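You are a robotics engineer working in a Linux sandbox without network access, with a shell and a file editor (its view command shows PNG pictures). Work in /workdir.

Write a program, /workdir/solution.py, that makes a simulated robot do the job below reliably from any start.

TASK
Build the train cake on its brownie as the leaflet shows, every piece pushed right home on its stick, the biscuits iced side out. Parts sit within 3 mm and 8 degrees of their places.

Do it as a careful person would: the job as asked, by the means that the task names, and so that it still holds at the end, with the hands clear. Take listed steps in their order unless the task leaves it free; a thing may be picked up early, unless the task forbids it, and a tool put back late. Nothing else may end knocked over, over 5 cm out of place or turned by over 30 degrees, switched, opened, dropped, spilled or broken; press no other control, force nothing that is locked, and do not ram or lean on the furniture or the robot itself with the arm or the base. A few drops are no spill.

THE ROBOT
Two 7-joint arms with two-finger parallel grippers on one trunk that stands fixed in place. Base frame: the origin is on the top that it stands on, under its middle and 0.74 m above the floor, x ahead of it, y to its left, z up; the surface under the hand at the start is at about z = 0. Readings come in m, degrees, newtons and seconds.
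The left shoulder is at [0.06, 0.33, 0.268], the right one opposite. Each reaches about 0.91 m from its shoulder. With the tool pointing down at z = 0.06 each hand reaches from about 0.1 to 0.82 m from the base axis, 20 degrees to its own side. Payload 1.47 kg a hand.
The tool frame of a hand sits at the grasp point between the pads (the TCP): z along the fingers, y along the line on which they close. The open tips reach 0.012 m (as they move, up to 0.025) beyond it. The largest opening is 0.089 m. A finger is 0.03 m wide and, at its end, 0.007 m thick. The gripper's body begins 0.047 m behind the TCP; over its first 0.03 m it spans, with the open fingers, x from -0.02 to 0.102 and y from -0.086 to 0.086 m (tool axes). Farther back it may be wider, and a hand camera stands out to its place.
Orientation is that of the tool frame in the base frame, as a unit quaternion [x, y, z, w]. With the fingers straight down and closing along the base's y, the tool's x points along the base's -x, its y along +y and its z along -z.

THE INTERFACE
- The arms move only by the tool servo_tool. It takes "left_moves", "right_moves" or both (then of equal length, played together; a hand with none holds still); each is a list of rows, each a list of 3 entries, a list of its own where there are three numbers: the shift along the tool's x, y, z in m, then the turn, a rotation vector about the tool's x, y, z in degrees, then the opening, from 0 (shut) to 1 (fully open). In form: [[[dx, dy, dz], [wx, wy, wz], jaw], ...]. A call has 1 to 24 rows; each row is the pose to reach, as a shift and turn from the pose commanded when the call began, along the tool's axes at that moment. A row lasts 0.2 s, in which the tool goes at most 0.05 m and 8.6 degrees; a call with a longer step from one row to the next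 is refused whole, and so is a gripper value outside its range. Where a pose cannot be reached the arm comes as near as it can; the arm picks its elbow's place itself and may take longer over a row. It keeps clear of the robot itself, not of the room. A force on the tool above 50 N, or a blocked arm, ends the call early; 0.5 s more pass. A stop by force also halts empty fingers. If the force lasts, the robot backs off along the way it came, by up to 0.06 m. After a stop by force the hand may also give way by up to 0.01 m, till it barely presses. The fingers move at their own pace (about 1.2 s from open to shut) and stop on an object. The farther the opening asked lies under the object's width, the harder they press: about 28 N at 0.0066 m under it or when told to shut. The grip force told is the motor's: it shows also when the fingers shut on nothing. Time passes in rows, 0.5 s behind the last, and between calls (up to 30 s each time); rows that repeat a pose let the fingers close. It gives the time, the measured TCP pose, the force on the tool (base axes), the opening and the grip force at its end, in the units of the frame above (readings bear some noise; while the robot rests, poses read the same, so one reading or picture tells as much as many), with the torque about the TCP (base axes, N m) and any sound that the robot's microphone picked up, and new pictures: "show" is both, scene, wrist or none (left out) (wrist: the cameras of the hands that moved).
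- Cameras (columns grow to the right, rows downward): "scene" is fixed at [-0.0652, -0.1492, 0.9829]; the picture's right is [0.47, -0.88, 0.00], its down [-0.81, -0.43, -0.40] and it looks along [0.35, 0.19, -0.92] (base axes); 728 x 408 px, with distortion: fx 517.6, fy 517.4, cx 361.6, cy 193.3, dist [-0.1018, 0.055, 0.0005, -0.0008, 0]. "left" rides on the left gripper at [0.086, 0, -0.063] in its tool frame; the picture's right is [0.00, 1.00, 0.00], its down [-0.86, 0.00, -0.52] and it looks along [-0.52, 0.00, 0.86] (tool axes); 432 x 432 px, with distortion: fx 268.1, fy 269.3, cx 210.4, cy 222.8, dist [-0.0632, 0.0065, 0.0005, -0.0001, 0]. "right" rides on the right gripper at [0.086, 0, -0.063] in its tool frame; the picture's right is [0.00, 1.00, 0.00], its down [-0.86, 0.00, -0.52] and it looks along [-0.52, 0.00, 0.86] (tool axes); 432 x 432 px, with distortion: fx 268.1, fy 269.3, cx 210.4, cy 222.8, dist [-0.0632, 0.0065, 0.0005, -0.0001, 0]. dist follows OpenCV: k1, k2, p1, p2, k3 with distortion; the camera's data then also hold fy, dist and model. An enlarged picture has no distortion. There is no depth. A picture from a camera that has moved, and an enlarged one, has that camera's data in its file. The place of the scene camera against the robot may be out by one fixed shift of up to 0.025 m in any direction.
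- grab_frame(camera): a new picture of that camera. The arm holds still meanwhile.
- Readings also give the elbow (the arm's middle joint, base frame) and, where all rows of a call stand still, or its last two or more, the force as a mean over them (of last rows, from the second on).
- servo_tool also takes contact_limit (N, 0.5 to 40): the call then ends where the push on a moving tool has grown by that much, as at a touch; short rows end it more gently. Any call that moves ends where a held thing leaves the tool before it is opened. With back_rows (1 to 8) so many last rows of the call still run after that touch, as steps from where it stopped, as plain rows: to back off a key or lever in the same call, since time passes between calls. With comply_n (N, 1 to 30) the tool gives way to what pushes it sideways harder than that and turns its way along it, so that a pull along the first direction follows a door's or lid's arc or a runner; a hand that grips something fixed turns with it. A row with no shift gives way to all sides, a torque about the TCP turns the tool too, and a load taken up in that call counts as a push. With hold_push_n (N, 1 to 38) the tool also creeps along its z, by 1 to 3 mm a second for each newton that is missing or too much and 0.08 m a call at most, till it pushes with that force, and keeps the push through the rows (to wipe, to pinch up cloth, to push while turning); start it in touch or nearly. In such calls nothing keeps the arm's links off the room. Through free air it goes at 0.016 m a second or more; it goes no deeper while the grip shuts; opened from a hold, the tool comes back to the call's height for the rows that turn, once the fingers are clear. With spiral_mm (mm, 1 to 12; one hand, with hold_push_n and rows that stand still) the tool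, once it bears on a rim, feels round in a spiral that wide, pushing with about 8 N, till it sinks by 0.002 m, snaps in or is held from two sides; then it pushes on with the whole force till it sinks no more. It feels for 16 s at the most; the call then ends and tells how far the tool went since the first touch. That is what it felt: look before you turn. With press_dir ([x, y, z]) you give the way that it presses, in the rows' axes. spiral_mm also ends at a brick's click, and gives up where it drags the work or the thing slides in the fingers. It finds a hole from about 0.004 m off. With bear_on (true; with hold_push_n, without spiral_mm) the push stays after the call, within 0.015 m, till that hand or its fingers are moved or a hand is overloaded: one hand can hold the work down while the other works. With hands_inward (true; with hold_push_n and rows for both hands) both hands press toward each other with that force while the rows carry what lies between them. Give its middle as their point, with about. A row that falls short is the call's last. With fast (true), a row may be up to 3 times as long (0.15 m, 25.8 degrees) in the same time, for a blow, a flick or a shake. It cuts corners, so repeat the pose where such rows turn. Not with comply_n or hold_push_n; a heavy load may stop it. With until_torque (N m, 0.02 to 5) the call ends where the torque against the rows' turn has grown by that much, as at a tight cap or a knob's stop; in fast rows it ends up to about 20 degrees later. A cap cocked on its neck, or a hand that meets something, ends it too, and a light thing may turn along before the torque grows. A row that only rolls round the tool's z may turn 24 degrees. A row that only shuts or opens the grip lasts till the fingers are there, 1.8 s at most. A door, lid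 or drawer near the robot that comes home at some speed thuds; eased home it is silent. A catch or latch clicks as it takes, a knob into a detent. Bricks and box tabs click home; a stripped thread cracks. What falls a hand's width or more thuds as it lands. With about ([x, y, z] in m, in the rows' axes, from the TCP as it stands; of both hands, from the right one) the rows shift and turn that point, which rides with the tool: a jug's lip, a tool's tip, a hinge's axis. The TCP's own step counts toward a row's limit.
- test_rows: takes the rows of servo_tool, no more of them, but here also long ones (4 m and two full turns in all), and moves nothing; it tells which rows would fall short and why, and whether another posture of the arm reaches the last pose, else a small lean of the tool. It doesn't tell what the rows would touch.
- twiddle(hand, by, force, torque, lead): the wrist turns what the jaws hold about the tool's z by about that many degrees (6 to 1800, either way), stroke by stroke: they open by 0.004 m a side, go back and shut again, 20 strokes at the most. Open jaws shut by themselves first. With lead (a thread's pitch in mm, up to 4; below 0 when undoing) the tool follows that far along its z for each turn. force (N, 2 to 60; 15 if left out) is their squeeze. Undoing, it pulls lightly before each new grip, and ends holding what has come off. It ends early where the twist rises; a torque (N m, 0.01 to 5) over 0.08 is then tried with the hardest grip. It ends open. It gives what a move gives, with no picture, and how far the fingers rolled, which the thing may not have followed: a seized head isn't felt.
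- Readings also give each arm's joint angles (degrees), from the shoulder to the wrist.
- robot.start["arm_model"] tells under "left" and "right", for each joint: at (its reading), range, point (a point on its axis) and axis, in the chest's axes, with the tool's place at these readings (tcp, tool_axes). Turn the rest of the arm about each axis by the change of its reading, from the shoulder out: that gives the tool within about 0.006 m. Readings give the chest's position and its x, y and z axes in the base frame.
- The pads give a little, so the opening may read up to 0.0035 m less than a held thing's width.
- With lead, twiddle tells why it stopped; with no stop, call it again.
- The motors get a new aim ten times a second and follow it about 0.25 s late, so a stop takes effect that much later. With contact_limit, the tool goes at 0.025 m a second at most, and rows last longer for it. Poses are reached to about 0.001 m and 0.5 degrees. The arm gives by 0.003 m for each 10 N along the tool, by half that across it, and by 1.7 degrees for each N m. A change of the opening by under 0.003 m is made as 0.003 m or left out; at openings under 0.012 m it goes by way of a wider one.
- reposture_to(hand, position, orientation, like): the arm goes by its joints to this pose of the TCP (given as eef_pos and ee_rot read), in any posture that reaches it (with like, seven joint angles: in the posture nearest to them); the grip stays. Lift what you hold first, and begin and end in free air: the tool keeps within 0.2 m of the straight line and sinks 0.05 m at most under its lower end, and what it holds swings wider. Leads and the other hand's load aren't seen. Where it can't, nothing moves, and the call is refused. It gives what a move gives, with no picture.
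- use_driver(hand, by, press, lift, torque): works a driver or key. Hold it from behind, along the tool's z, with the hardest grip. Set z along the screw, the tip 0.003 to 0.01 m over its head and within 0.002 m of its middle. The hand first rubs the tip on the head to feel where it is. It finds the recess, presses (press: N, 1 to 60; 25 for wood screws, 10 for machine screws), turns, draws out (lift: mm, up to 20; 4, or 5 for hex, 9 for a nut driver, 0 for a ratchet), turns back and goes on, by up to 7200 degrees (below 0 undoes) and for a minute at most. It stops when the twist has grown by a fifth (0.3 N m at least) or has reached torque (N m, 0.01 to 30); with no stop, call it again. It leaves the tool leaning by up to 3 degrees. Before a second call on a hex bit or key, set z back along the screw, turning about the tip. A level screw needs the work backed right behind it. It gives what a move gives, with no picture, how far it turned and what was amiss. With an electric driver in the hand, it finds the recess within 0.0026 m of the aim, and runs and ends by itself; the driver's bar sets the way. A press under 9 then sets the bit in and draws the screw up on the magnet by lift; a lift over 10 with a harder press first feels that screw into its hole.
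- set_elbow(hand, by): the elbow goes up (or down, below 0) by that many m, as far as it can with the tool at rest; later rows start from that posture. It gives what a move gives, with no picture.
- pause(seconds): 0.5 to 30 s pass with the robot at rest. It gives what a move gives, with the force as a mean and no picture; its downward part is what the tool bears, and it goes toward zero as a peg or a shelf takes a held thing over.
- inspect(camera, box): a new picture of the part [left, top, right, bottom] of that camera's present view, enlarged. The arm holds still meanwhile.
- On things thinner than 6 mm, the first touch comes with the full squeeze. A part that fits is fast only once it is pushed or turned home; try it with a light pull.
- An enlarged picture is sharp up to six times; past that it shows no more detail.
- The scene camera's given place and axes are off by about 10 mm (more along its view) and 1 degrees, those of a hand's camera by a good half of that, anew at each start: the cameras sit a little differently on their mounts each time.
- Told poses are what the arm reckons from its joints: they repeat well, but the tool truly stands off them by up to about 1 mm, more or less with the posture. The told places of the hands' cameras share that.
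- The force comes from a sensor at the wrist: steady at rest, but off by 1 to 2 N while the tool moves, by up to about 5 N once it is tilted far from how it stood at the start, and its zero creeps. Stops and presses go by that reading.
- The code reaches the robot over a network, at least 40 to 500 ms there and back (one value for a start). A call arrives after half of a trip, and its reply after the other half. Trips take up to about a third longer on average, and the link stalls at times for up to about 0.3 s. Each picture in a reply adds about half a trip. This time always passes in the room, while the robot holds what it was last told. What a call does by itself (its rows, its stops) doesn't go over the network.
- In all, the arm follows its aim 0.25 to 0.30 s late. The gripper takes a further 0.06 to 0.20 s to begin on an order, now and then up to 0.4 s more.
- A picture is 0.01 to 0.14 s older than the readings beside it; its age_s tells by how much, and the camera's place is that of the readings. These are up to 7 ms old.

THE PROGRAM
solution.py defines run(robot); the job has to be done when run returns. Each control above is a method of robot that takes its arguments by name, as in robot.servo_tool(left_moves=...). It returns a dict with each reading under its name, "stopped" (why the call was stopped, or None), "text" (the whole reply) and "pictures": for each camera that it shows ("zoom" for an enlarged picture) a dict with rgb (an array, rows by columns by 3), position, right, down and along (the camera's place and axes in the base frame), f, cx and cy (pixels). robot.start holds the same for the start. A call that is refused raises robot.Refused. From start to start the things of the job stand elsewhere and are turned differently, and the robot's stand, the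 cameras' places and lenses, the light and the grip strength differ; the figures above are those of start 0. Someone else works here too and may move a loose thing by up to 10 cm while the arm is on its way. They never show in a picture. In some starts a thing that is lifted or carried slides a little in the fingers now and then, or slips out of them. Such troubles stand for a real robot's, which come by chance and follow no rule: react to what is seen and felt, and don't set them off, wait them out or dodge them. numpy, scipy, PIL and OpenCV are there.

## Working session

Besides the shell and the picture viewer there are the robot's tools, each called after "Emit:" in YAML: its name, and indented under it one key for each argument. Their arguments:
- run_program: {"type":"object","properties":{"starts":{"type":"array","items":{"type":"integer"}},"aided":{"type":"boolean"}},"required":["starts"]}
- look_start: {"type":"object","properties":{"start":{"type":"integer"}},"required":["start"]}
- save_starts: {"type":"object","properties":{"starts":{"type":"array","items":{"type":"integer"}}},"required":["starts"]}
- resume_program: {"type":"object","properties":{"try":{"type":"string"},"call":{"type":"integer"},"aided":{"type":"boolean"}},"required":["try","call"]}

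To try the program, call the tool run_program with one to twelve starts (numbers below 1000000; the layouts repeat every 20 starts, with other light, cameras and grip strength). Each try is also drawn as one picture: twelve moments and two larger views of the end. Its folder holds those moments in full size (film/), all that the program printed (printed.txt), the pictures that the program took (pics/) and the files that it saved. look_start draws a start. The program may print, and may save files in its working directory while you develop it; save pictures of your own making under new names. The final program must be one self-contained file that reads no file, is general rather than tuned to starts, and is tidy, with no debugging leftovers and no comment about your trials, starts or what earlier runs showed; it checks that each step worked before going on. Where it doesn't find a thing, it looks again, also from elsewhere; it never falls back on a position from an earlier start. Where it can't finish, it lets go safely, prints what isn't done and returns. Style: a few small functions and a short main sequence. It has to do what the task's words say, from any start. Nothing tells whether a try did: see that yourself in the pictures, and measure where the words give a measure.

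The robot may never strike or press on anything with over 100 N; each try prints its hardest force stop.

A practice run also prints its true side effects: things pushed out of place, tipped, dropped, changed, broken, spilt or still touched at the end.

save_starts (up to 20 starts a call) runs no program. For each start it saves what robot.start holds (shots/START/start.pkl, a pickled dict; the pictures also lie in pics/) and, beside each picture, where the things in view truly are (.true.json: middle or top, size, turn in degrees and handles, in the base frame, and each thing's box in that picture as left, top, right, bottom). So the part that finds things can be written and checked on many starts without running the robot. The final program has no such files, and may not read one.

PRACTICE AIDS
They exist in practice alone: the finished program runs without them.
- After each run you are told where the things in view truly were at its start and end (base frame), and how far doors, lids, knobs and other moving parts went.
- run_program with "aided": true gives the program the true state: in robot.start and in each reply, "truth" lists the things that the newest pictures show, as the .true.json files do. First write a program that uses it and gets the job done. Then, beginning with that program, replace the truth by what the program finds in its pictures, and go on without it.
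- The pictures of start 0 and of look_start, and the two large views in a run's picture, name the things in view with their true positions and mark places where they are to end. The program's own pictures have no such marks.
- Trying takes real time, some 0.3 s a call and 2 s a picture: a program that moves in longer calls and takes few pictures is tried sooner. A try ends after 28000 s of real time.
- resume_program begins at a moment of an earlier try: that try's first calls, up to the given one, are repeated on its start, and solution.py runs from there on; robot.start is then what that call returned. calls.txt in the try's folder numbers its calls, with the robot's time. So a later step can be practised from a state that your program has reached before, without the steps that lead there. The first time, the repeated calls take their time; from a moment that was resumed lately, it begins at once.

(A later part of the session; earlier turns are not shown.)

Emit:
run_program:
  starts: [58,60,67,70,71,72,73,75,76,78,79,80]

```text
start 58: the program ran to its end; ended at 1012 s after 678 calls; force stops 0; side effects: none; picture: runs/048_start58/film.png
truly, at the start (base frame, m): brownie chassis middle [0.335, -0.12, 0.069], turned -86.0 degrees; small biscuit wheel middle [0.245, 0.03, 0.037], turned -90.0 degrees; large biscuit wheel middle [0.245, 0.115, 0.043], turned -90.0 degrees; ring sweet middle [0.245, 0.195, 0.035], turned -90.0 degrees; small biscuit wheel middle [0.25, -0.281, 0.037], turned -86.0 degrees; large biscuit wheel middle [0.257, -0.365, 0.043], turned -86.0 degrees; ring sweet middle [0.262, -0.445, 0.035], turned -86.0 degrees; swiss roll boiler middle [0.391, 0.087, 0.033], turned -109.0 degrees; chocolate biscuit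 middle [0.337, -0.44, 0.04], turned -86.0 degrees; cake cab middle [0.318, -0.327, 0.042], turned -89.0 degrees; chocolate roof middle [0.405, -0.316, 0.019], turned -67.0 degrees; wafer funnel middle [0.294, 0.216, 0.019], turned 3.0 degrees; gumdrop dome middle [0.405, -0.387, 0.028], turned 155.0 degrees; train cake leaflet middle [0.585, -0.148, 0.133], turned -91.0 degrees; first train cake board middle [0.325, 0.115, 0.016], turned -90.0 degrees; second train cake board middle [0.336, -0.36, 0.016], turned -86.0 degrees
truly, at the end (base frame, m): brownie chassis middle [0.336, -0.123, 0.069], turned -86.0 degrees; small biscuit wheel middle [0.286, -0.083, 0.036], turned -176.0 degrees; large biscuit wheel middle [0.39, -0.076, 0.042], turned -176.0 degrees; ring sweet middle [0.243, -0.108, 0.038], turned -86.0 degrees; small biscuit wheel middle [0.292, -0.169, 0.036], turned 4.0 degrees; large biscuit wheel middle [0.396, -0.161, 0.042], turned 4.0 degrees; ring sweet middle [0.246, -0.15, 0.038], turned -86.0 degrees; swiss roll boiler middle [0.303, -0.125, 0.081], turned -86.0 degrees; chocolate biscuit middle [0.255, -0.128, 0.082], turned -86.0 degrees; cake cab middle [0.396, -0.119, 0.09], turned 94.0 degrees; chocolate roof middle [0.396, -0.119, 0.135], turned -86.0 degrees; wafer funnel middle [0.285, -0.126, 0.117], turned -153.0 degrees; gumdrop dome middle [0.338, -0.122, 0.107], turned -99.0 degrees; second train cake board middle [0.336, -0.36, 0.016], turned -86.0 degrees

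start 60: the program ran to its end; ended at 1227 s after 670 calls; force stops 0; side effects: none; picture: runs/048_start60/film.png
truly, at the start (base frame, m): brownie chassis middle [0.253, 0.019, 0.069], turned -89.0 degrees; small biscuit wheel middle [0.208, 0.186, 0.037], turned -94.0 degrees; large biscuit wheel middle [0.214, 0.27, 0.043], turned -94.0 degrees; ring sweet middle [0.219, 0.35, 0.035], turned -94.0 degrees; small biscuit wheel middle [0.195, -0.133, 0.037], turned -92.0 degrees; large biscuit wheel middle [0.192, -0.218, 0.043], turned -92.0 degrees; swiss roll boiler middle [0.277, 0.355, 0.033], turned -10.0 degrees; chocolate biscuit middle [0.264, -0.301, 0.04], turned -92.0 degrees; cake cab middle [0.313, -0.115, 0.042], turned 125.0 degrees; chocolate roof middle [0.377, -0.226, 0.019], turned 58.0 degrees; wafer funnel middle [0.26, 0.228, 0.019], turned 11.0 degrees; gumdrop dome middle [0.375, -0.309, 0.028], turned 13.0 degrees; train cake leaflet middle [0.539, -0.007, 0.133], turned -90.0 degrees; second train cake board middle [0.272, -0.221, 0.016], turned -92.0 degrees; first train cake board middle [0.293, 0.265, 0.016], turned -94.0 degrees
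truly, at the end (base frame, m): brownie chassis middle [0.256, 0.017, 0.069], turned -89.0 degrees; small biscuit wheel middle [0.209, 0.059, 0.036], turned -179.0 degrees; large biscuit wheel middle [0.313, 0.061, 0.042], turned -179.0 degrees; ring sweet middle [0.164, 0.036, 0.037], turned -89.0 degrees; small biscuit wheel middle [0.21, -0.027, 0.036], turned 1.0 degrees; large biscuit wheel middle [0.314, -0.026, 0.042], turned 1.0 degrees; ring sweet middle [0.165, -0.006, 0.037], turned -89.0 degrees; swiss roll boiler middle [0.223, 0.016, 0.081], turned -90.0 degrees; chocolate biscuit middle [0.174, 0.016, 0.082], turned -90.0 degrees; cake cab middle [0.317, 0.017, 0.09], turned 91.0 degrees; chocolate roof middle [0.316, 0.018, 0.135], turned 91.0 degrees; wafer funnel middle [0.204, 0.016, 0.117], turned -119.0 degrees; gumdrop dome middle [0.258, 0.016, 0.107], turned -165.0 degrees

start 67: the program ran to its end; ended at 2616 s after 1429 calls; force stops 0; side effects: none; picture: runs/048_start67/film.png
truly, at the start (base frame, m): brownie chassis middle [0.318, 0.064, 0.069], turned -91.0 degrees; small biscuit wheel middle [0.231, 0.234, 0.037], turned -92.0 degrees; large biscuit wheel middle [0.233, 0.319, 0.043], turned -92.0 degrees; ring sweet middle [0.236, 0.399, 0.035], turned -92.0 degrees; small biscuit wheel middle [0.247, -0.098, 0.037], turned -90.0 degrees; large biscuit wheel middle [0.248, -0.183, 0.043], turned -90.0 degrees; ring sweet middle [0.248, -0.263, 0.035], turned -90.0 degrees; swiss roll boiler middle [0.389, 0.266, 0.033], turned -22.0 degrees; chocolate biscuit middle [0.323, -0.262, 0.04], turned -90.0 degrees; cake cab middle [0.313, -0.186, 0.042], turned -59.0 degrees; chocolate roof middle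 [0.311, -0.072, 0.019], turned 97.0 degrees; wafer funnel middle [0.469, 0.454, 0.03], turned 165.0 degrees; gumdrop dome middle [0.424, -0.225, 0.028], turned 129.0 degrees; second train cake board middle [0.328, -0.182, 0.016], turned -90.0 degrees; train cake leaflet middle [0.593, 0.092, 0.133], turned -88.0 degrees; first train cake board middle [0.313, 0.317, 0.016], turned -92.0 degrees
truly, at the end (base frame, m): brownie chassis middle [0.32, 0.064, 0.069], turned -91.0 degrees; small biscuit wheel middle [0.274, 0.108, 0.036], turned 179.0 degrees; large biscuit wheel middle [0.378, 0.106, 0.042], turned 179.0 degrees; ring sweet middle [0.229, 0.087, 0.037], turned -91.0 degrees; small biscuit wheel middle [0.272, 0.022, 0.036], turned -1.0 degrees; large biscuit wheel middle [0.376, 0.02, 0.042], turned -1.0 degrees; ring sweet middle [0.228, 0.045, 0.037], turned -91.0 degrees; swiss roll boiler middle [0.288, 0.065, 0.081], turned -92.0 degrees; chocolate biscuit middle [0.239, 0.067, 0.082], turned -92.0 degrees; cake cab middle [0.353, 0.239, 0.036], turned -54.0 degrees; chocolate roof middle [0.311, -0.072, 0.019], turned 97.0 degrees; wafer funnel middle [0.469, 0.454, 0.03], turned 165.0 degrees; gumdrop dome middle [0.424, -0.225, 0.028], turned 129.0 degrees; first train cake board middle [0.313, 0.317, 0.016], turned -92.0 degrees
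Stopped: the cab could not be put on. Not done: cab, roof, dome, funnel.

start 70: the program ran to its end; ended at 2134 s after 1340 calls; force stops 0; side effects: none; picture: runs/048_start70/film.png
truly, at the start (base frame, m): brownie chassis middle [0.32, -0.087, 0.069], turned -92.0 degrees; small biscuit wheel middle [0.255, 0.083, 0.037], turned -95.0 degrees; large biscuit wheel middle [0.262, 0.168, 0.043], turned -95.0 degrees; ring sweet middle [0.268, 0.248, 0.035], turned -95.0 degrees; small biscuit wheel middle [0.23, -0.243, 0.037], turned -87.0 degrees; large biscuit wheel middle [0.235, -0.328, 0.043], turned -87.0 degrees; ring sweet middle [0.239, -0.408, 0.035], turned -87.0 degrees; swiss roll boiler middle [0.38, 0.131, 0.033], turned 71.0 degrees; chocolate biscuit middle [0.314, -0.404, 0.04], turned -87.0 degrees; cake cab middle [0.345, -0.246, 0.042], turned 42.0 degrees; chocolate roof middle [0.38, -0.325, 0.019], turned 3.0 degrees; gumdrop dome middle [0.311, -0.341, 0.028], turned 125.0 degrees; train cake leaflet middle [0.587, -0.113, 0.133], turned -88.0 degrees; second train cake board middle [0.315, -0.323, 0.016], turned -87.0 degrees; first train cake board middle [0.342, 0.162, 0.016], turned -95.0 degrees
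truly, at the end (base frame, m): brownie chassis middle [0.323, -0.09, 0.069], turned -92.0 degrees; small biscuit wheel middle [0.277, -0.045, 0.036], turned 178.0 degrees; large biscuit wheel middle [0.381, -0.048, 0.042], turned 178.0 degrees; ring sweet middle [0.232, -0.066, 0.038], turned -92.0 degrees; small biscuit wheel middle [0.275, -0.132, 0.036], turned -2.0 degrees; large biscuit wheel middle [0.379, -0.135, 0.042], turned -2.0 degrees; ring sweet middle [0.231, -0.108, 0.038], turned 88.0 degrees; swiss roll boiler middle [0.29, -0.089, 0.081], turned -92.0 degrees; chocolate biscuit middle [0.241, -0.087, 0.082], turned -92.0 degrees; cake cab middle [0.29, 0.087, 0.043], turned -179.0 degrees; chocolate roof middle [0.38, -0.325, 0.019], turned 3.0 degrees; wafer funnel middle [0.415, 0.209, 0.019], turned -85.0 degrees; gumdrop dome middle [0.311, -0.341, 0.028], turned 125.0 degrees; second train cake board middle [0.315, -0.323, 0.016], turned -87.0 degrees
Stopped: the cab could not be put on. Not done: cab, roof, dome, funnel.

start 71: the program ran to its end; ended at 730 s after 398 calls; force stops 0; side effects: none; picture: runs/048_start71/film.png
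truly, at the start (base frame, m): brownie chassis middle [0.25, 0.064, 0.069], turned -91.0 degrees; small biscuit wheel middle [0.195, 0.23, 0.037], turned -90.0 degrees; large biscuit wheel middle [0.195, 0.315, 0.043], turned -90.0 degrees; ring sweet middle [0.195, 0.395, 0.035], turned -90.0 degrees; small biscuit wheel middle [0.189, -0.09, 0.037], turned -87.0 degrees; large biscuit wheel middle [0.193, -0.175, 0.043], turned -87.0 degrees; ring sweet middle [0.196, -0.255, 0.035], turned -87.0 degrees; swiss roll boiler middle [0.282, 0.255, 0.033], turned -113.0 degrees; chocolate biscuit middle [0.271, -0.251, 0.04], turned -87.0 degrees; cake cab middle [0.272, -0.078, 0.042], turned 74.0 degrees; chocolate roof middle [0.338, -0.173, 0.019], turned 3.0 degrees; wafer funnel middle [0.411, 0.27, 0.013], turned -95.0 degrees; gumdrop dome middle [0.268, -0.174, 0.028], turned -30.0 degrees; second train cake board middle [0.272, -0.171, 0.016], turned -87.0 degrees; train cake leaflet middle [0.55, 0.072, 0.133], turned -90.0 degrees; first train cake board middle [0.275, 0.315, 0.016], turned -90.0 degrees
truly, at the end (base frame, m): brownie chassis middle [0.25, 0.063, 0.069], turned -91.0 degrees; small biscuit wheel middle [0.195, 0.235, 0.037], turned -92.0 degrees; large biscuit wheel middle [0.197, 0.32, 0.043], turned -91.0 degrees; ring sweet middle [0.199, 0.4, 0.035], turned -91.0 degrees; small biscuit wheel middle [0.204, 0.107, 0.036], turned 179.0 degrees; large biscuit wheel middle [0.193, -0.175, 0.043], turned -87.0 degrees; ring sweet middle [0.196, -0.255, 0.035], turned -87.0 degrees; swiss roll boiler middle [0.282, 0.258, 0.033], turned -114.0 degrees; chocolate biscuit middle [0.271, -0.251, 0.04], turned -87.0 degrees; cake cab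 middle [0.272, -0.078, 0.042], turned 74.0 degrees; chocolate roof middle [0.338, -0.173, 0.019], turned 3.0 degrees; wafer funnel middle [0.412, 0.27, 0.013], turned -97.0 degrees; first train cake board middle [0.277, 0.319, 0.016], turned -91.0 degrees
Stopped: the rear right wheel could not be put on. Not done: rear right wheel, front left wheel, rear left wheel, right buffer, left buffer, boiler, boiler door, cab, roof, dome, funnel.

start 72: the program ran to its end; ended at 1113 s after 661 calls; force stops 0; side effects: none; picture: runs/048_start72/film.png
truly, at the start (base frame, m): brownie chassis middle [0.276, -0.077, 0.069], turned -102.0 degrees; small biscuit wheel middle [0.195, 0.08, 0.037], turned -90.0 degrees; large biscuit wheel middle [0.195, 0.165, 0.043], turned -90.0 degrees; ring sweet middle [0.195, 0.245, 0.035], turned -90.0 degrees; small biscuit wheel middle [0.197, -0.245, 0.037], turned -91.0 degrees; swiss roll boiler middle [0.378, 0.09, 0.033], turned 98.0 degrees; chocolate biscuit middle [0.27, -0.411, 0.04], turned -91.0 degrees; cake cab middle [0.337, -0.252, 0.042], turned -91.0 degrees; chocolate roof middle [0.381, -0.349, 0.019], turned -3.0 degrees; wafer funnel middle [0.27, 0.148, 0.019], turned 28.0 degrees; gumdrop dome middle [0.27, -0.255, 0.028], turned 173.0 degrees; train cake leaflet middle [0.555, -0.075, 0.133], turned -90.0 degrees; second train cake board middle [0.276, -0.331, 0.016], turned -91.0 degrees; first train cake board middle [0.275, 0.165, 0.016], turned -90.0 degrees
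truly, at the end (base frame, m): brownie chassis middle [0.277, -0.075, 0.069], turned -102.0 degrees; small biscuit wheel middle [0.24, -0.023, 0.036], turned 168.0 degrees; large biscuit wheel middle [0.342, -0.045, 0.042], turned 168.0 degrees; ring sweet middle [0.192, -0.036, 0.037], turned -102.0 degrees; small biscuit wheel middle [0.222, -0.107, 0.036], turned -12.0 degrees; large biscuit wheel middle [0.324, -0.129, 0.042], turned -12.0 degrees; ring sweet middle [0.183, -0.077, 0.038], turned 78.0 degrees; swiss roll boiler middle [0.245, -0.068, 0.081], turned -102.0 degrees; chocolate biscuit middle [0.197, -0.058, 0.082], turned -102.0 degrees; cake cab middle [0.336, -0.087, 0.09], turned -102.0 degrees; chocolate roof middle [0.336, -0.088, 0.135], turned 78.0 degrees; wafer funnel middle [0.227, -0.064, 0.117], turned -151.0 degrees; gumdrop dome middle [0.279, -0.075, 0.107], turned 33.0 degrees; second train cake board middle [0.276, -0.331, 0.016], turned -91.0 degrees

start 73: the program ran to its end; ended at 1083 s after 698 calls; force stops 0; side effects: none; picture: runs/048_start73/film.png
truly, at the start (base frame, m): brownie chassis middle [0.262, 0.024, 0.069], turned -92.0 degrees; small biscuit wheel middle [0.184, 0.183, 0.037], turned -93.0 degrees; large biscuit wheel middle [0.188, 0.268, 0.043], turned -93.0 degrees; ring sweet middle [0.191, 0.348, 0.035], turned -93.0 degrees; small biscuit wheel middle [0.207, -0.14, 0.037], turned -86.0 degrees; large biscuit wheel middle [0.212, -0.225, 0.043], turned -86.0 degrees; ring sweet middle [0.217, -0.305, 0.035], turned -86.0 degrees; swiss roll boiler middle [0.292, 0.254, 0.033], turned 91.0 degrees; chocolate biscuit middle [0.292, -0.3, 0.04], turned -86.0 degrees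; cake cab middle [0.27, -0.232, 0.042], turned 81.0 degrees; chocolate roof middle [0.345, -0.188, 0.019], turned 102.0 degrees; wafer funnel middle [0.396, 0.35, 0.013], turned -102.0 degrees; gumdrop dome middle [0.328, -0.289, 0.028], turned -10.0 degrees; train cake leaflet middle [0.536, 0.04, 0.133], turned -90.0 degrees; second train cake board middle [0.292, -0.22, 0.016], turned -86.0 degrees; first train cake board middle [0.268, 0.264, 0.016], turned -93.0 degrees
truly, at the end (base frame, m): brownie chassis middle [0.264, 0.022, 0.069], turned -92.0 degrees; small biscuit wheel middle [0.218, 0.067, 0.036], turned 178.0 degrees; large biscuit wheel middle [0.322, 0.064, 0.042], turned 178.0 degrees; ring sweet middle [0.173, 0.046, 0.037], turned 88.0 degrees; small biscuit wheel middle [0.216, -0.019, 0.036], turned -2.0 degrees; large biscuit wheel middle [0.32, -0.022, 0.042], turned -2.0 degrees; ring sweet middle [0.172, 0.004, 0.037], turned -92.0 degrees; swiss roll boiler middle [0.231, 0.023, 0.081], turned -91.0 degrees; chocolate biscuit middle [0.183, 0.025, 0.082], turned -91.0 degrees; cake cab middle [0.324, 0.02, 0.09], turned 89.0 degrees; chocolate roof middle [0.324, 0.02, 0.135], turned 88.0 degrees; wafer funnel middle [0.213, 0.024, 0.117], turned 81.0 degrees; gumdrop dome middle [0.266, 0.023, 0.107], turned -133.0 degrees

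start 75: the program ran to its end; ended at 1624 s after 965 calls; force stops 0; side effects: none; picture: runs/048_start75/film.png
truly, at the start (base frame, m): brownie chassis middle [0.255, 0.094, 0.069], turned -88.0 degrees; small biscuit wheel middle [0.195, 0.23, 0.037], turned -90.0 degrees; large biscuit wheel middle [0.195, 0.315, 0.043], turned -90.0 degrees; ring sweet middle [0.195, 0.395, 0.035], turned -90.0 degrees; small biscuit wheel middle [0.201, -0.087, 0.037], turned -86.0 degrees; large biscuit wheel middle [0.207, -0.172, 0.043], turned -86.0 degrees; ring sweet middle [0.213, -0.252, 0.035], turned -86.0 degrees; swiss roll boiler middle [0.286, 0.311, 0.033], turned -87.0 degrees; chocolate biscuit middle [0.288, -0.246, 0.04], turned -86.0 degrees; cake cab middle [0.279, -0.053, 0.042], turned 126.0 degrees; chocolate roof middle [0.382, -0.184, 0.019], turned 24.0 degrees; wafer funnel middle [0.28, 0.379, 0.019], turned 77.0 degrees; gumdrop dome middle [0.272, -0.194, 0.028], turned 82.0 degrees; train cake leaflet middle [0.535, 0.093, 0.133], turned -93.0 degrees; first train cake board middle [0.275, 0.315, 0.016], turned -90.0 degrees; second train cake board middle [0.287, -0.166, 0.016], turned -86.0 degrees
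truly, at the end (base frame, m): brownie chassis middle [0.257, 0.093, 0.069], turned -88.0 degrees; small biscuit wheel middle [0.208, 0.135, 0.036], turned -178.0 degrees; large biscuit wheel middle [0.312, 0.139, 0.042], turned -178.0 degrees; ring sweet middle [0.164, 0.111, 0.037], turned 92.0 degrees; large biscuit wheel middle [0.315, 0.053, 0.042], turned 2.0 degrees; ring sweet middle [0.166, 0.069, 0.037], turned 92.0 degrees; swiss roll boiler middle [0.224, 0.092, 0.081], turned -88.0 degrees; chocolate biscuit middle [0.176, 0.09, 0.082], turned -88.0 degrees; cake cab middle [0.316, 0.096, 0.09], turned 92.0 degrees; chocolate roof middle [0.317, 0.096, 0.135], turned -88.0 degrees; wafer funnel middle [0.275, 0.245, 0.019], turned -174.0 degrees; gumdrop dome middle [0.365, -0.207, 0.02], turned -140.0 degrees; first train cake board middle [0.275, 0.315, 0.016], turned -90.0 degrees
Stopped: the dome could not be put on. Not done: dome, funnel.

start 76: the program ran to its end; ended at 1252 s after 761 calls; force stops 0; side effects: none; picture: runs/048_start76/film.png
truly, at the start (base frame, m): brownie chassis middle [0.271, -0.018, 0.069], turned -86.0 degrees; small biscuit wheel middle [0.209, 0.131, 0.037], turned -85.0 degrees; large biscuit wheel middle [0.202, 0.216, 0.043], turned -85.0 degrees; ring sweet middle [0.195, 0.295, 0.035], turned -85.0 degrees; small biscuit wheel middle [0.202, -0.177, 0.037], turned -96.0 degrees; large biscuit wheel middle [0.193, -0.262, 0.043], turned -96.0 degrees; swiss roll boiler middle [0.367, 0.144, 0.033], turned -9.0 degrees; chocolate biscuit middle [0.259, -0.349, 0.04], turned -96.0 degrees; cake cab middle [0.351, -0.171, 0.042], turned 79.0 degrees; chocolate roof middle [0.337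, -0.282, 0.019], turned -6.0 degrees; wafer funnel middle [0.289, 0.239, 0.019], turned -115.0 degrees; gumdrop dome middle [0.264, -0.196, 0.028], turned -62.0 degrees; train cake leaflet middle [0.532, -0.041, 0.133], turned -94.0 degrees; first train cake board middle [0.282, 0.222, 0.016], turned -85.0 degrees; second train cake board middle [0.273, -0.27, 0.016], turned -96.0 degrees
truly, at the end (base frame, m): brownie chassis middle [0.272, -0.017, 0.069], turned -86.0 degrees; small biscuit wheel middle [0.222, 0.023, 0.036], turned -176.0 degrees; large biscuit wheel middle [0.326, 0.03, 0.042], turned -176.0 degrees; ring sweet middle [0.179, -0.002, 0.038], turned -86.0 degrees; small biscuit wheel middle [0.227, -0.063, 0.036], turned 3.0 degrees; large biscuit wheel middle [0.331, -0.056, 0.042], turned 4.0 degrees; ring sweet middle [0.181, -0.044, 0.038], turned -86.0 degrees; swiss roll boiler middle [0.428, 0.135, 0.026], turned -179.0 degrees; chocolate biscuit middle [0.259, -0.349, 0.04], turned -96.0 degrees; cake cab middle [0.351, -0.171, 0.042], turned 79.0 degrees; chocolate roof middle [0.337, -0.282, 0.019], turned -6.0 degrees; wafer funnel middle [0.3, 0.135, 0.019], turned -174.0 degrees; gumdrop dome middle [0.264, -0.196, 0.028], turned -62.0 degrees
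Stopped: the boiler could not be put on. Not done: boiler, boiler door, cab, roof, dome, funnel.

start 78: the program ran to its end; ended at 1018 s after 671 calls; force stops 0; side effects: none; picture: runs/048_start78/film.png
truly, at the start (base frame, m): brownie chassis middle [0.335, -0.12, 0.069], turned -86.0 degrees; small biscuit wheel middle [0.245, 0.03, 0.037], turned -90.0 degrees; large biscuit wheel middle [0.245, 0.115, 0.043], turned -90.0 degrees; ring sweet middle [0.245, 0.195, 0.035], turned -90.0 degrees; small biscuit wheel middle [0.25, -0.281, 0.037], turned -86.0 degrees; large biscuit wheel middle [0.257, -0.365, 0.043], turned -86.0 degrees; ring sweet middle [0.263, -0.445, 0.035], turned -86.0 degrees; swiss roll boiler middle [0.391, 0.087, 0.033], turned -109.0 degrees; chocolate biscuit middle [0.337, -0.44, 0.04], turned -86.0 degrees; cake cab middle [0.318, -0.327, 0.042], turned -89.0 degrees; chocolate roof middle [0.405, -0.316, 0.019], turned -67.0 degrees; wafer funnel middle [0.294, 0.216, 0.019], turned 3.0 degrees; gumdrop dome middle [0.405, -0.387, 0.028], turned 155.0 degrees; second train cake board middle [0.336, -0.36, 0.016], turned -86.0 degrees; first train cake board middle [0.325, 0.115, 0.016], turned -90.0 degrees; train cake leaflet middle [0.585, -0.148, 0.133], turned -91.0 degrees
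truly, at the end (base frame, m): brownie chassis middle [0.337, -0.122, 0.069], turned -86.0 degrees; small biscuit wheel middle [0.287, -0.082, 0.036], turned -176.0 degrees; large biscuit wheel middle [0.391, -0.075, 0.042], turned -176.0 degrees; ring sweet middle [0.244, -0.107, 0.038], turned -86.0 degrees; small biscuit wheel middle [0.293, -0.168, 0.036], turned 4.0 degrees; large biscuit wheel middle [0.397, -0.161, 0.042], turned 4.0 degrees; ring sweet middle [0.247, -0.149, 0.038], turned -86.0 degrees; swiss roll boiler middle [0.304, -0.124, 0.081], turned -86.0 degrees; chocolate biscuit middle [0.255, -0.127, 0.082], turned -86.0 degrees; cake cab middle [0.397, -0.117, 0.09], turned 94.0 degrees; chocolate roof middle [0.397, -0.118, 0.135], turned -86.0 degrees; wafer funnel middle [0.284, -0.125, 0.117], turned -143.0 degrees; gumdrop dome middle [0.338, -0.121, 0.107], turned 72.0 degrees; second train cake board middle [0.336, -0.36, 0.016], turned -86.0 degrees

start 79: the program ran to its end; ended at 1114 s after 676 calls; force stops 0; side effects: none; picture: runs/048_start79/film.png
truly, at the start (base frame, m): brownie chassis middle [0.325, 0.026, 0.069], turned -92.0 degrees; small biscuit wheel middle [0.25, 0.178, 0.037], turned -80.0 degrees; large biscuit wheel middle [0.236, 0.262, 0.043], turned -80.0 degrees; ring sweet middle [0.222, 0.341, 0.035], turned -80.0 degrees; small biscuit wheel middle [0.243, -0.127, 0.037], turned -89.0 degrees; large biscuit wheel middle [0.245, -0.212, 0.043], turned -89.0 degrees; ring sweet middle [0.246, -0.292, 0.035], turned -89.0 degrees; swiss roll boiler middle [0.339, 0.219, 0.033], turned 144.0 degrees; chocolate biscuit middle [0.321, -0.29, 0.04], turned -89.0 degrees;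 cake cab middle [0.301, -0.144, 0.042], turned 93.0 degrees; chocolate roof middle [0.39, -0.214, 0.019], turned 1.0 degrees; wafer funnel middle [0.44, 0.292, 0.013], turned -84.0 degrees; gumdrop dome middle [0.328, -0.229, 0.028], turned 2.0 degrees; train cake leaflet middle [0.572, -0.01, 0.133], turned -89.0 degrees; second train cake board middle [0.325, -0.21, 0.016], turned -89.0 degrees; first train cake board middle [0.315, 0.275, 0.016], turned -80.0 degrees
truly, at the end (base frame, m): brownie chassis middle [0.326, 0.024, 0.069], turned -92.0 degrees; small biscuit wheel middle [0.281, 0.069, 0.036], turned 178.0 degrees; large biscuit wheel middle [0.385, 0.065, 0.042], turned 178.0 degrees; ring sweet middle [0.235, 0.049, 0.037], turned 88.0 degrees; small biscuit wheel middle [0.278, -0.017, 0.036], turned -2.0 degrees; large biscuit wheel middle [0.381, -0.021, 0.042], turned -2.0 degrees; ring sweet middle [0.234, 0.007, 0.037], turned -92.0 degrees; swiss roll boiler middle [0.293, 0.026, 0.081], turned -93.0 degrees; chocolate biscuit middle [0.245, 0.028, 0.082], turned -93.0 degrees; cake cab middle [0.386, 0.022, 0.09], turned 88.0 degrees; chocolate roof middle [0.386, 0.023, 0.135], turned 88.0 degrees; wafer funnel middle [0.274, 0.027, 0.117], turned -101.0 degrees; gumdrop dome middle [0.328, 0.023, 0.107], turned -129.0 degrees

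start 80: the program ran to its end; ended at 1283 s after 673 calls; force stops 0; side effects: none; picture: runs/048_start80/film.png
truly, at the start (base frame, m): brownie chassis middle [0.253, 0.019, 0.069], turned -89.0 degrees; small biscuit wheel middle [0.208, 0.186, 0.037], turned -94.0 degrees; large biscuit wheel middle [0.214, 0.27, 0.043], turned -94.0 degrees; ring sweet middle [0.219, 0.35, 0.035], turned -94.0 degrees; small biscuit wheel middle [0.195, -0.133, 0.037], turned -92.0 degrees; large biscuit wheel middle [0.192, -0.218, 0.043], turned -92.0 degrees; ring sweet middle [0.189, -0.298, 0.035], turned -92.0 degrees; swiss roll boiler middle [0.277, 0.355, 0.033], turned -10.0 degrees; chocolate biscuit middle [0.264, -0.301, 0.04], turned -92.0 degrees; cake cab middle [0.313, -0.115, 0.042], turned 125.0 degrees; chocolate roof middle [0.377, -0.226, 0.019], turned 58.0 degrees; wafer funnel middle [0.26, 0.228, 0.019], turned 11.0 degrees; gumdrop dome middle [0.375, -0.309, 0.028], turned 13.0 degrees; train cake leaflet middle [0.539, -0.007, 0.133], turned -90.0 degrees; second train cake board middle [0.272, -0.221, 0.016], turned -92.0 degrees; first train cake board middle [0.293, 0.265, 0.016], turned -94.0 degrees
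truly, at the end (base frame, m): brownie chassis middle [0.258, 0.018, 0.069], turned -89.0 degrees; small biscuit wheel middle [0.21, 0.061, 0.036], turned -179.0 degrees; large biscuit wheel middle [0.314, 0.062, 0.042], turned -179.0 degrees; ring sweet middle [0.165, 0.038, 0.038], turned -90.0 degrees; small biscuit wheel middle [0.211, -0.026, 0.036], turned 1.0 degrees; large biscuit wheel middle [0.315, -0.025, 0.042], turned 1.0 degrees; ring sweet middle [0.166, -0.004, 0.037], turned -89.0 degrees; swiss roll boiler middle [0.224, 0.018, 0.081], turned -90.0 degrees; chocolate biscuit middle [0.175, 0.018, 0.082], turned -90.0 degrees; cake cab middle [0.318, 0.019, 0.09], turned 91.0 degrees; chocolate roof middle [0.317, 0.018, 0.135], turned 91.0 degrees; wafer funnel middle [0.205, 0.018, 0.117], turned -118.0 degrees; gumdrop dome middle [0.259, 0.018, 0.107], turned -168.0 degrees
```

```bash
cd /workdir; export OMP_NUM_THREADS=1 OPENBLAS_NUM_THREADS=1; python dg.py 048 | head -150; wc -l src/*.py
```

```text
048_start58      4
   700|front left w| confirm small wheel 0.40 @[250.6 -281.2 36.9] d<[0.2 -0.2 0.1] [-0.0 0.8 -2.1]>
   942|left buffer| confirm ring sweet 0.41 @[262.9 -445.6 34.4] d<[0.4 0.1 -0.1] [0.0 -0.0 -0.4]>
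  1069|boiler| in hand 0.81 12 @[7.8 -0.5 12.8] d<[0.8 -0.4 5.0] [-2.0 -0.1 -0.3]> 1.70
  1610|funnel| seated right buffer 0.56 5 <[0.4 -0.9 1.7] [2.7 -2.9 0.0]>
048_start60      7
   531|| found ring sweet 0.44 @[219.4 351.3 36.0]
   564|front right | confirm ring sweet 0.41 @[221.9 350.2 36.1] d<[2.5 -1.1 0.1] [0.0 0.7 -0.5]>
   952|right buffer| confirm ring sweet 0.44 @[218.6 350.3 35.4] d<[-0.4 1.4 -0.4] [0.0 0.3 -0.7]>
  1094|left buffer| in hand 0.89 1 @[12.1 -0.2 20.5] d<[0.0 -0.2 -0.2] [-0.0 8.7 -0.2]> 21.80
  1187|boiler| in hand 0.72 12 @[8.4 0.4 11.0] d<[0.5 0.4 4.7] [-2.1 -0.2 0.2]> 1.50
  1875|funnel| seated left buffer 0.61 5 <[0.8 -0.1 1.6] [-0.8 -2.4 0.0]>
  1877|funnel| seated boiler door 0.41 5 <[0.2 -0.6 0.0] [-0.4 -0.2 0.0]>
048_start67 2817 72
   406|| found funnel 0.46 @[470.2 452.0 30.0]
   514|| found gumdrop 0.46 @[422.2 -225.4 41.2]
   643|| found ring sweet 0.45 @[247.3 -262.4 37.0]
   666|front right | confirm ring sweet 0.42 @[237.0 398.7 36.1] d<[0.2 -1.0 -0.6] [0.0 -0.0 0.2]>
   743|rear right w| confirm ring sweet 0.28 @[236.5 399.7 36.7] d<[-0.4 0.1 -0.0] [-0.0 -0.3 0.2]>
   849|front left w| confirm ring sweet 0.25 @[246.0 -265.3 38.2] d<[-1.3 -2.8 1.2] [0.0 -0.2 0.4]>
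   938|rear left wh| confirm ring sweet 0.29 @[247.4 -265.9 36.0] d<[-0.9 -0.7 0.1] [0.0 0.0 -0.0]>
  1054|right buffer| confirm ring sweet 0.42 @[235.6 398.6 35.7] d<[-0.3 0.6 0.0] [0.0 0.4 0.7]>
  1152|left buffer| confirm chocolate biscuit 0.39 @[321.9 -263.8 37.7] d<[1.3 -0.8 -0.2] [0.0 -1.7 1.5]>
  1152|left buffer| confirm ring sweet 0.43 @[248.0 -263.5 35.6] d<[-0.1 1.5 -0.5] [-0.0 -0.7 1.3]>
  1271|boiler| in hand 0.75 12 @[8.0 0.7 18.8] d<[0.6 0.7 11.5] [2.3 -0.1 0.4]> 1.10
  1341|boiler door| confirm gumdrop 0.39 @[422.6 -225.7 41.4] d<[0.4 -0.4 0.1] [-0.1 -0.4 0.0]>
048_start70 2346 64
   471|front right | confirm ring sweet 0.40 @[268.0 248.4 34.7] d<[-0.2 0.3 0.0] [-0.0 0.1 -0.4]>
   591|rear right w| in hand 0.86 6 @[-8.7 0.1 20.1] d<[0.0 -0.0 2.7] [-0.0 1.6 -0.2]> 18.30
   629|front left w| confirm ring sweet 0.42 @[238.9 -407.2 35.2] d<[-0.4 -0.1 -0.1] [0.0 -0.6 0.9]>
   791|right buffer| confirm ring sweet 0.37 @[268.5 248.7 34.2] d<[-0.2 0.2 0.0] [0.0 0.1 -0.1]>
  1191|cab| in hand 0.94 1 @[0.5 -0.1 47.5] d<[0.3 -0.1 2.8] [0.0 -0.1 0.2]> 1.40
  1200|cab| in hand 0.91 2 @[-0.1 0.1 54.6] d<[-0.5 0.3 7.0] [-0.1 0.1 0.2]> 1.10
  1207|cab| in hand 0.29 12 @[8.0 0.2 51.7] d<[7.4 -0.0 -2.9] [0.2 -1.3 0.0]> 0.00
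  1210|cab| TROUBLE the cab is not to be seen in the fingers
  1217|cab| seated cab 0.30 5 <[0.2 0.0 12.8] [-0.9 2.9 -0.2]>
  1229|cab| seated cab 0.17 5 <[0.1 0.0 13.8] [0.2 0.9 -1.7]>
  1242|cab| recheck cab 0.14 @[382.8 -96.5 87.2] d<[5.9 -6.8 -2.2] [-11.3 -5.5 90.2]>
  1258|cab| search cab 0.24 @[287.2 88.4 39.6]
048_start71 1186 48
   637|| found small wheel 0.40 @[194.1 315.6 13.4]
   766|rear right w| confirm large wheel 0.34 @[196.7 231.8 31.6] d<[-1.0 0.1 -0.1] [0.1 1.5 1.2]>
   766|rear right w| confirm small wheel 0.20 @[195.7 314.7 13.2] d<[1.6 -0.9 -0.2] [-0.1 0.0 -0.0]>
   778|rear right w| confirm ring sweet 0.41 @[195.7 393.8 34.7] d<[0.1 -1.6 -1.2] [-0.2 -0.0 -1.1]>
   793|rear right w| confirm large wheel 0.41 @[201.2 235.2 32.1] d<[3.5 3.5 0.5] [-0.4 -3.8 0.7]>
   809|rear right w| in hand 0.39 6 @[-9.6 -0.3 6.7] d<[-0.1 -0.3 -4.5] [-0.1 -7.7 1.0]> 0.00
   816|rear right w| TROUBLE the large wheel is not to be seen in the fingers
   846|rear right w| confirm large wheel 0.41 @[196.0 234.5 31.4] d<[-1.0 0.2 -0.0] [-0.1 0.8 2.8]>
   846|rear right w| confirm small wheel 0.39 @[194.2 310.2 44.2] d<[1.6 2.9 1.3] [0.1 -0.7 -3.5]>
   846|rear right w| confirm ring sweet 0.44 @[196.6 394.9 35.7] d<[0.9 -0.5 -0.2] [-0.1 -0.2 -0.6]>
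   866|rear right w| touched [-1.5 -3.1 3.6] [-1.3 1.2 1.0]
   868|rear right w| TROUBLE stopped in row 12 (left hand): the force on the tool changed by as much as was asked; the command
048_start72      4
   593|rear right w| confirm ring sweet 0.36 @[194.5 243.7 34.3] d<[0.6 -1.2 -0.2] [0.0 -0.3 -0.1]>
   761|rear left wh| confirm chocolate biscuit 0.38 @[270.2 -410.6 40.0] d<[-0.4 0.7 -0.5] [-0.0 -1.3 1.1]>
  1096|boiler| in hand 0.83 12 @[8.9 -0.1 10.9] d<[1.1 -0.1 4.0] [-0.1 -0.3 0.0]> 1.60
  1112|boiler| in hand 0.85 12 @[8.9 0.2 13.6] d<[0.0 0.3 2.8] [-2.4 -0.0 -0.1]> 1.40
048_start73      15
   525|| found ring sweet 0.46 @[191.4 348.7 36.0]
   556|front right | confirm ring sweet 0.40 @[191.9 347.3 35.1] d<[0.5 -1.4 -0.8] [-0.1 -0.1 -0.5]>
   624|rear right w| confirm ring sweet 0.38 @[191.2 348.0 35.6] d<[-0.2 -0.7 -0.4] [0.0 -0.3 0.3]>
   803|rear left wh| confirm gumdrop 0.37 @[329.6 -287.4 41.9] d<[1.4 0.3 0.4] [-0.2 -0.1 0.0]>
   803|rear left wh| confirm ring sweet 0.29 @[217.6 -307.7 36.2] d<[1.3 -2.2 1.0] [0.1 -0.2 0.6]>
   906|right buffer| confirm ring sweet 0.38 @[191.3 349.4 35.5] d<[-0.0 1.4 0.3] [0.0 0.3 0.6]>
  1003|left buffer| confirm ring sweet 0.44 @[217.2 -305.6 35.4] d<[0.3 -0.7 0.1] [0.0 -0.0 -0.9]>
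  1014|left buffer| no plan 2 2224
  1050|left buffer| no plan 1 16
  1087|left buffer| felt to 6.46
  1093|left buffer| seated left buffer 0.86 1 <[-0.1 -0.1 -5.1] [-0.2 -0.1 -0.0]> x2
  1134|left buffer| in hand 0.36 6 @[11.7 0.0 14.0] d<[-0.0 0.0 -0.5] [0.0 -0.2 0.0]> 16.00
048_start75 2230 82
   551|front right | confirm ring sweet 0.36 @[193.4 395.4 35.4] d<[-0.5 -0.7 -0.5] [0.0 -0.2 0.3]>
   711|front left w| confirm ring sweet 0.38 @[212.4 -251.3 34.5] d<[0.6 0.1 0.1] [-0.1 0.4 -0.8]>
   789|rear left wh| confirm roof 0.42 @[381.9 -184.0 18.9] d<[0.3 -0.8 -0.5] [-0.9 0.2 -0.2]>
   886|right buffer| confirm ring sweet 0.37 @[194.4 396.1 35.0] d<[-0.5 1.0 -0.3] [0.0 0.1 -0.6]>
   962|right buffer| seated right buffer 0.93 1 <[-0.1 -0.1 -1.8] [-0.3 -0.0 -0.0]>
   988|left buffer| confirm ring sweet 0.29 @[212.7 -249.0 35.7] d<[-0.2 2.4 0.6] [-0.1 0.6 1.6]>
  1186|boiler door| confirm chocolate biscuit 0.43 @[287.3 -246.3 39.5] d<[0.1 -0.7 0.2] [-0.0 0.2 -0.9]>
  1267|cab| confirm roof 0.40 @[382.2 -183.6 19.1] d<[0.8 -0.4 -0.3] [-0.7 -0.9 0.9]>
  1451|dome| confirm gumdrop 0.40 @[271.6 -195.5 27.8] d<[-0.3 -1.3 0.3] [0.4 -0.8 -0.0]> x2
  1467|dome| TROUBLE the gumdrop has been moved
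  1481|dome| recheck gumdrop 0.00 @[271.4 -193.6 27.5] d<[-0.4 0.6 -0.1] [-0.1 -0.0 0.0]>
  1497|dome| search gumdrop 0.56 @[375.6 -210.0 19.5]
048_start76 1789 53
   549|front right | in hand 0.87 6 @[9.2 -0.1 6.4] d<[-0.0 0.0 -5.6] [0.0 0.3 0.0]> 18.00
   853|right buffer| confirm ring sweet 0.40 @[195.5 295.1 35.2] d<[0.4 0.3 -0.2] [-0.0 -0.2 -0.7]>
   947|left buffer| no plan 2 1780
   981|left buffer| no plan 1 15
  1011|left buffer| felt to 6.46
  1017|left buffer| seated left buffer 0.76 5 <[-0.1 -0.1 -5.1] [-0.0 -0.0 -0.0]> x2
  1135|boiler| in hand 0.82 12 @[8.6 -0.1 13.5] d<[0.1 -0.1 6.2] [2.0 -0.3 -0.0]> 1.90
  1141|boiler| TROUBLE stopped in row 7 (left hand): the held thing left the tool; the commanded pose is now the measure
  1163|boiler| recheck boiler 0.00 @[362.8 122.5 27.1] d<[-5.8 -13.2 -2.3] [-3.1 4.8 1.3]>
  1180|boiler| search boiler 0.70 @[428.1 134.5 26.3]
  1196|boiler| no plan 2 801
  1201|boiler| no plan 2 673
048_start78      4
   599|rear right w| confirm ring sweet 0.43 @[244.6 194.0 35.0] d<[0.0 -0.5 -0.1] [0.0 -0.2 0.5]>
   757|rear left wh| confirm gumdrop 0.44 @[404.7 -385.6 29.2] d<[-0.6 0.8 -0.4] [0.7 0.2 -0.0]>
   932|left buffer| confirm ring sweet 0.37 @[262.6 -445.3 34.8] d<[0.1 -0.3 -0.3] [0.0 -0.1 -0.8]>
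  1071|boiler| in hand 0.79 12 @[8.1 0.1 13.0] d<[0.1 0.2 3.6] [-5.0 0.0 -0.1]> 1.60
048_start79      1
  1349|cab| felt to 3.00
048_start80      5
   527|front right | confirm ring sweet 0.43 @[219.2 351.1 35.2] d<[0.5 -0.2 -0.1] [-0.1 0.3 -0.9]>
   621|rear right w| confirm ring sweet 0.43 @[219.3 349.9 35.3] d<[0.6 -1.5 0.0] [-0.1 0.1 -0.8]>
  1099|left buffer| in hand 0.93 1 @[12.5 -0.1 22.4] d<[0.1 -0.1 1.3] [-0.0 7.1 -0.1]> 16.50
  1454|cab| felt to 3.00
  1861|funnel| seated right buffer 0.66 5 <[0.7 0.5 1.8] [0.8 -2.4 0.0]>
  169 src/a_geometry.py
  287 src/b_things.py
  306 src/c_vision.py
  181 src/d_arm.py
  225 src/e_scene.py
  130 src/f_plan.py
  410 src/g_job.py
 1708 total
```

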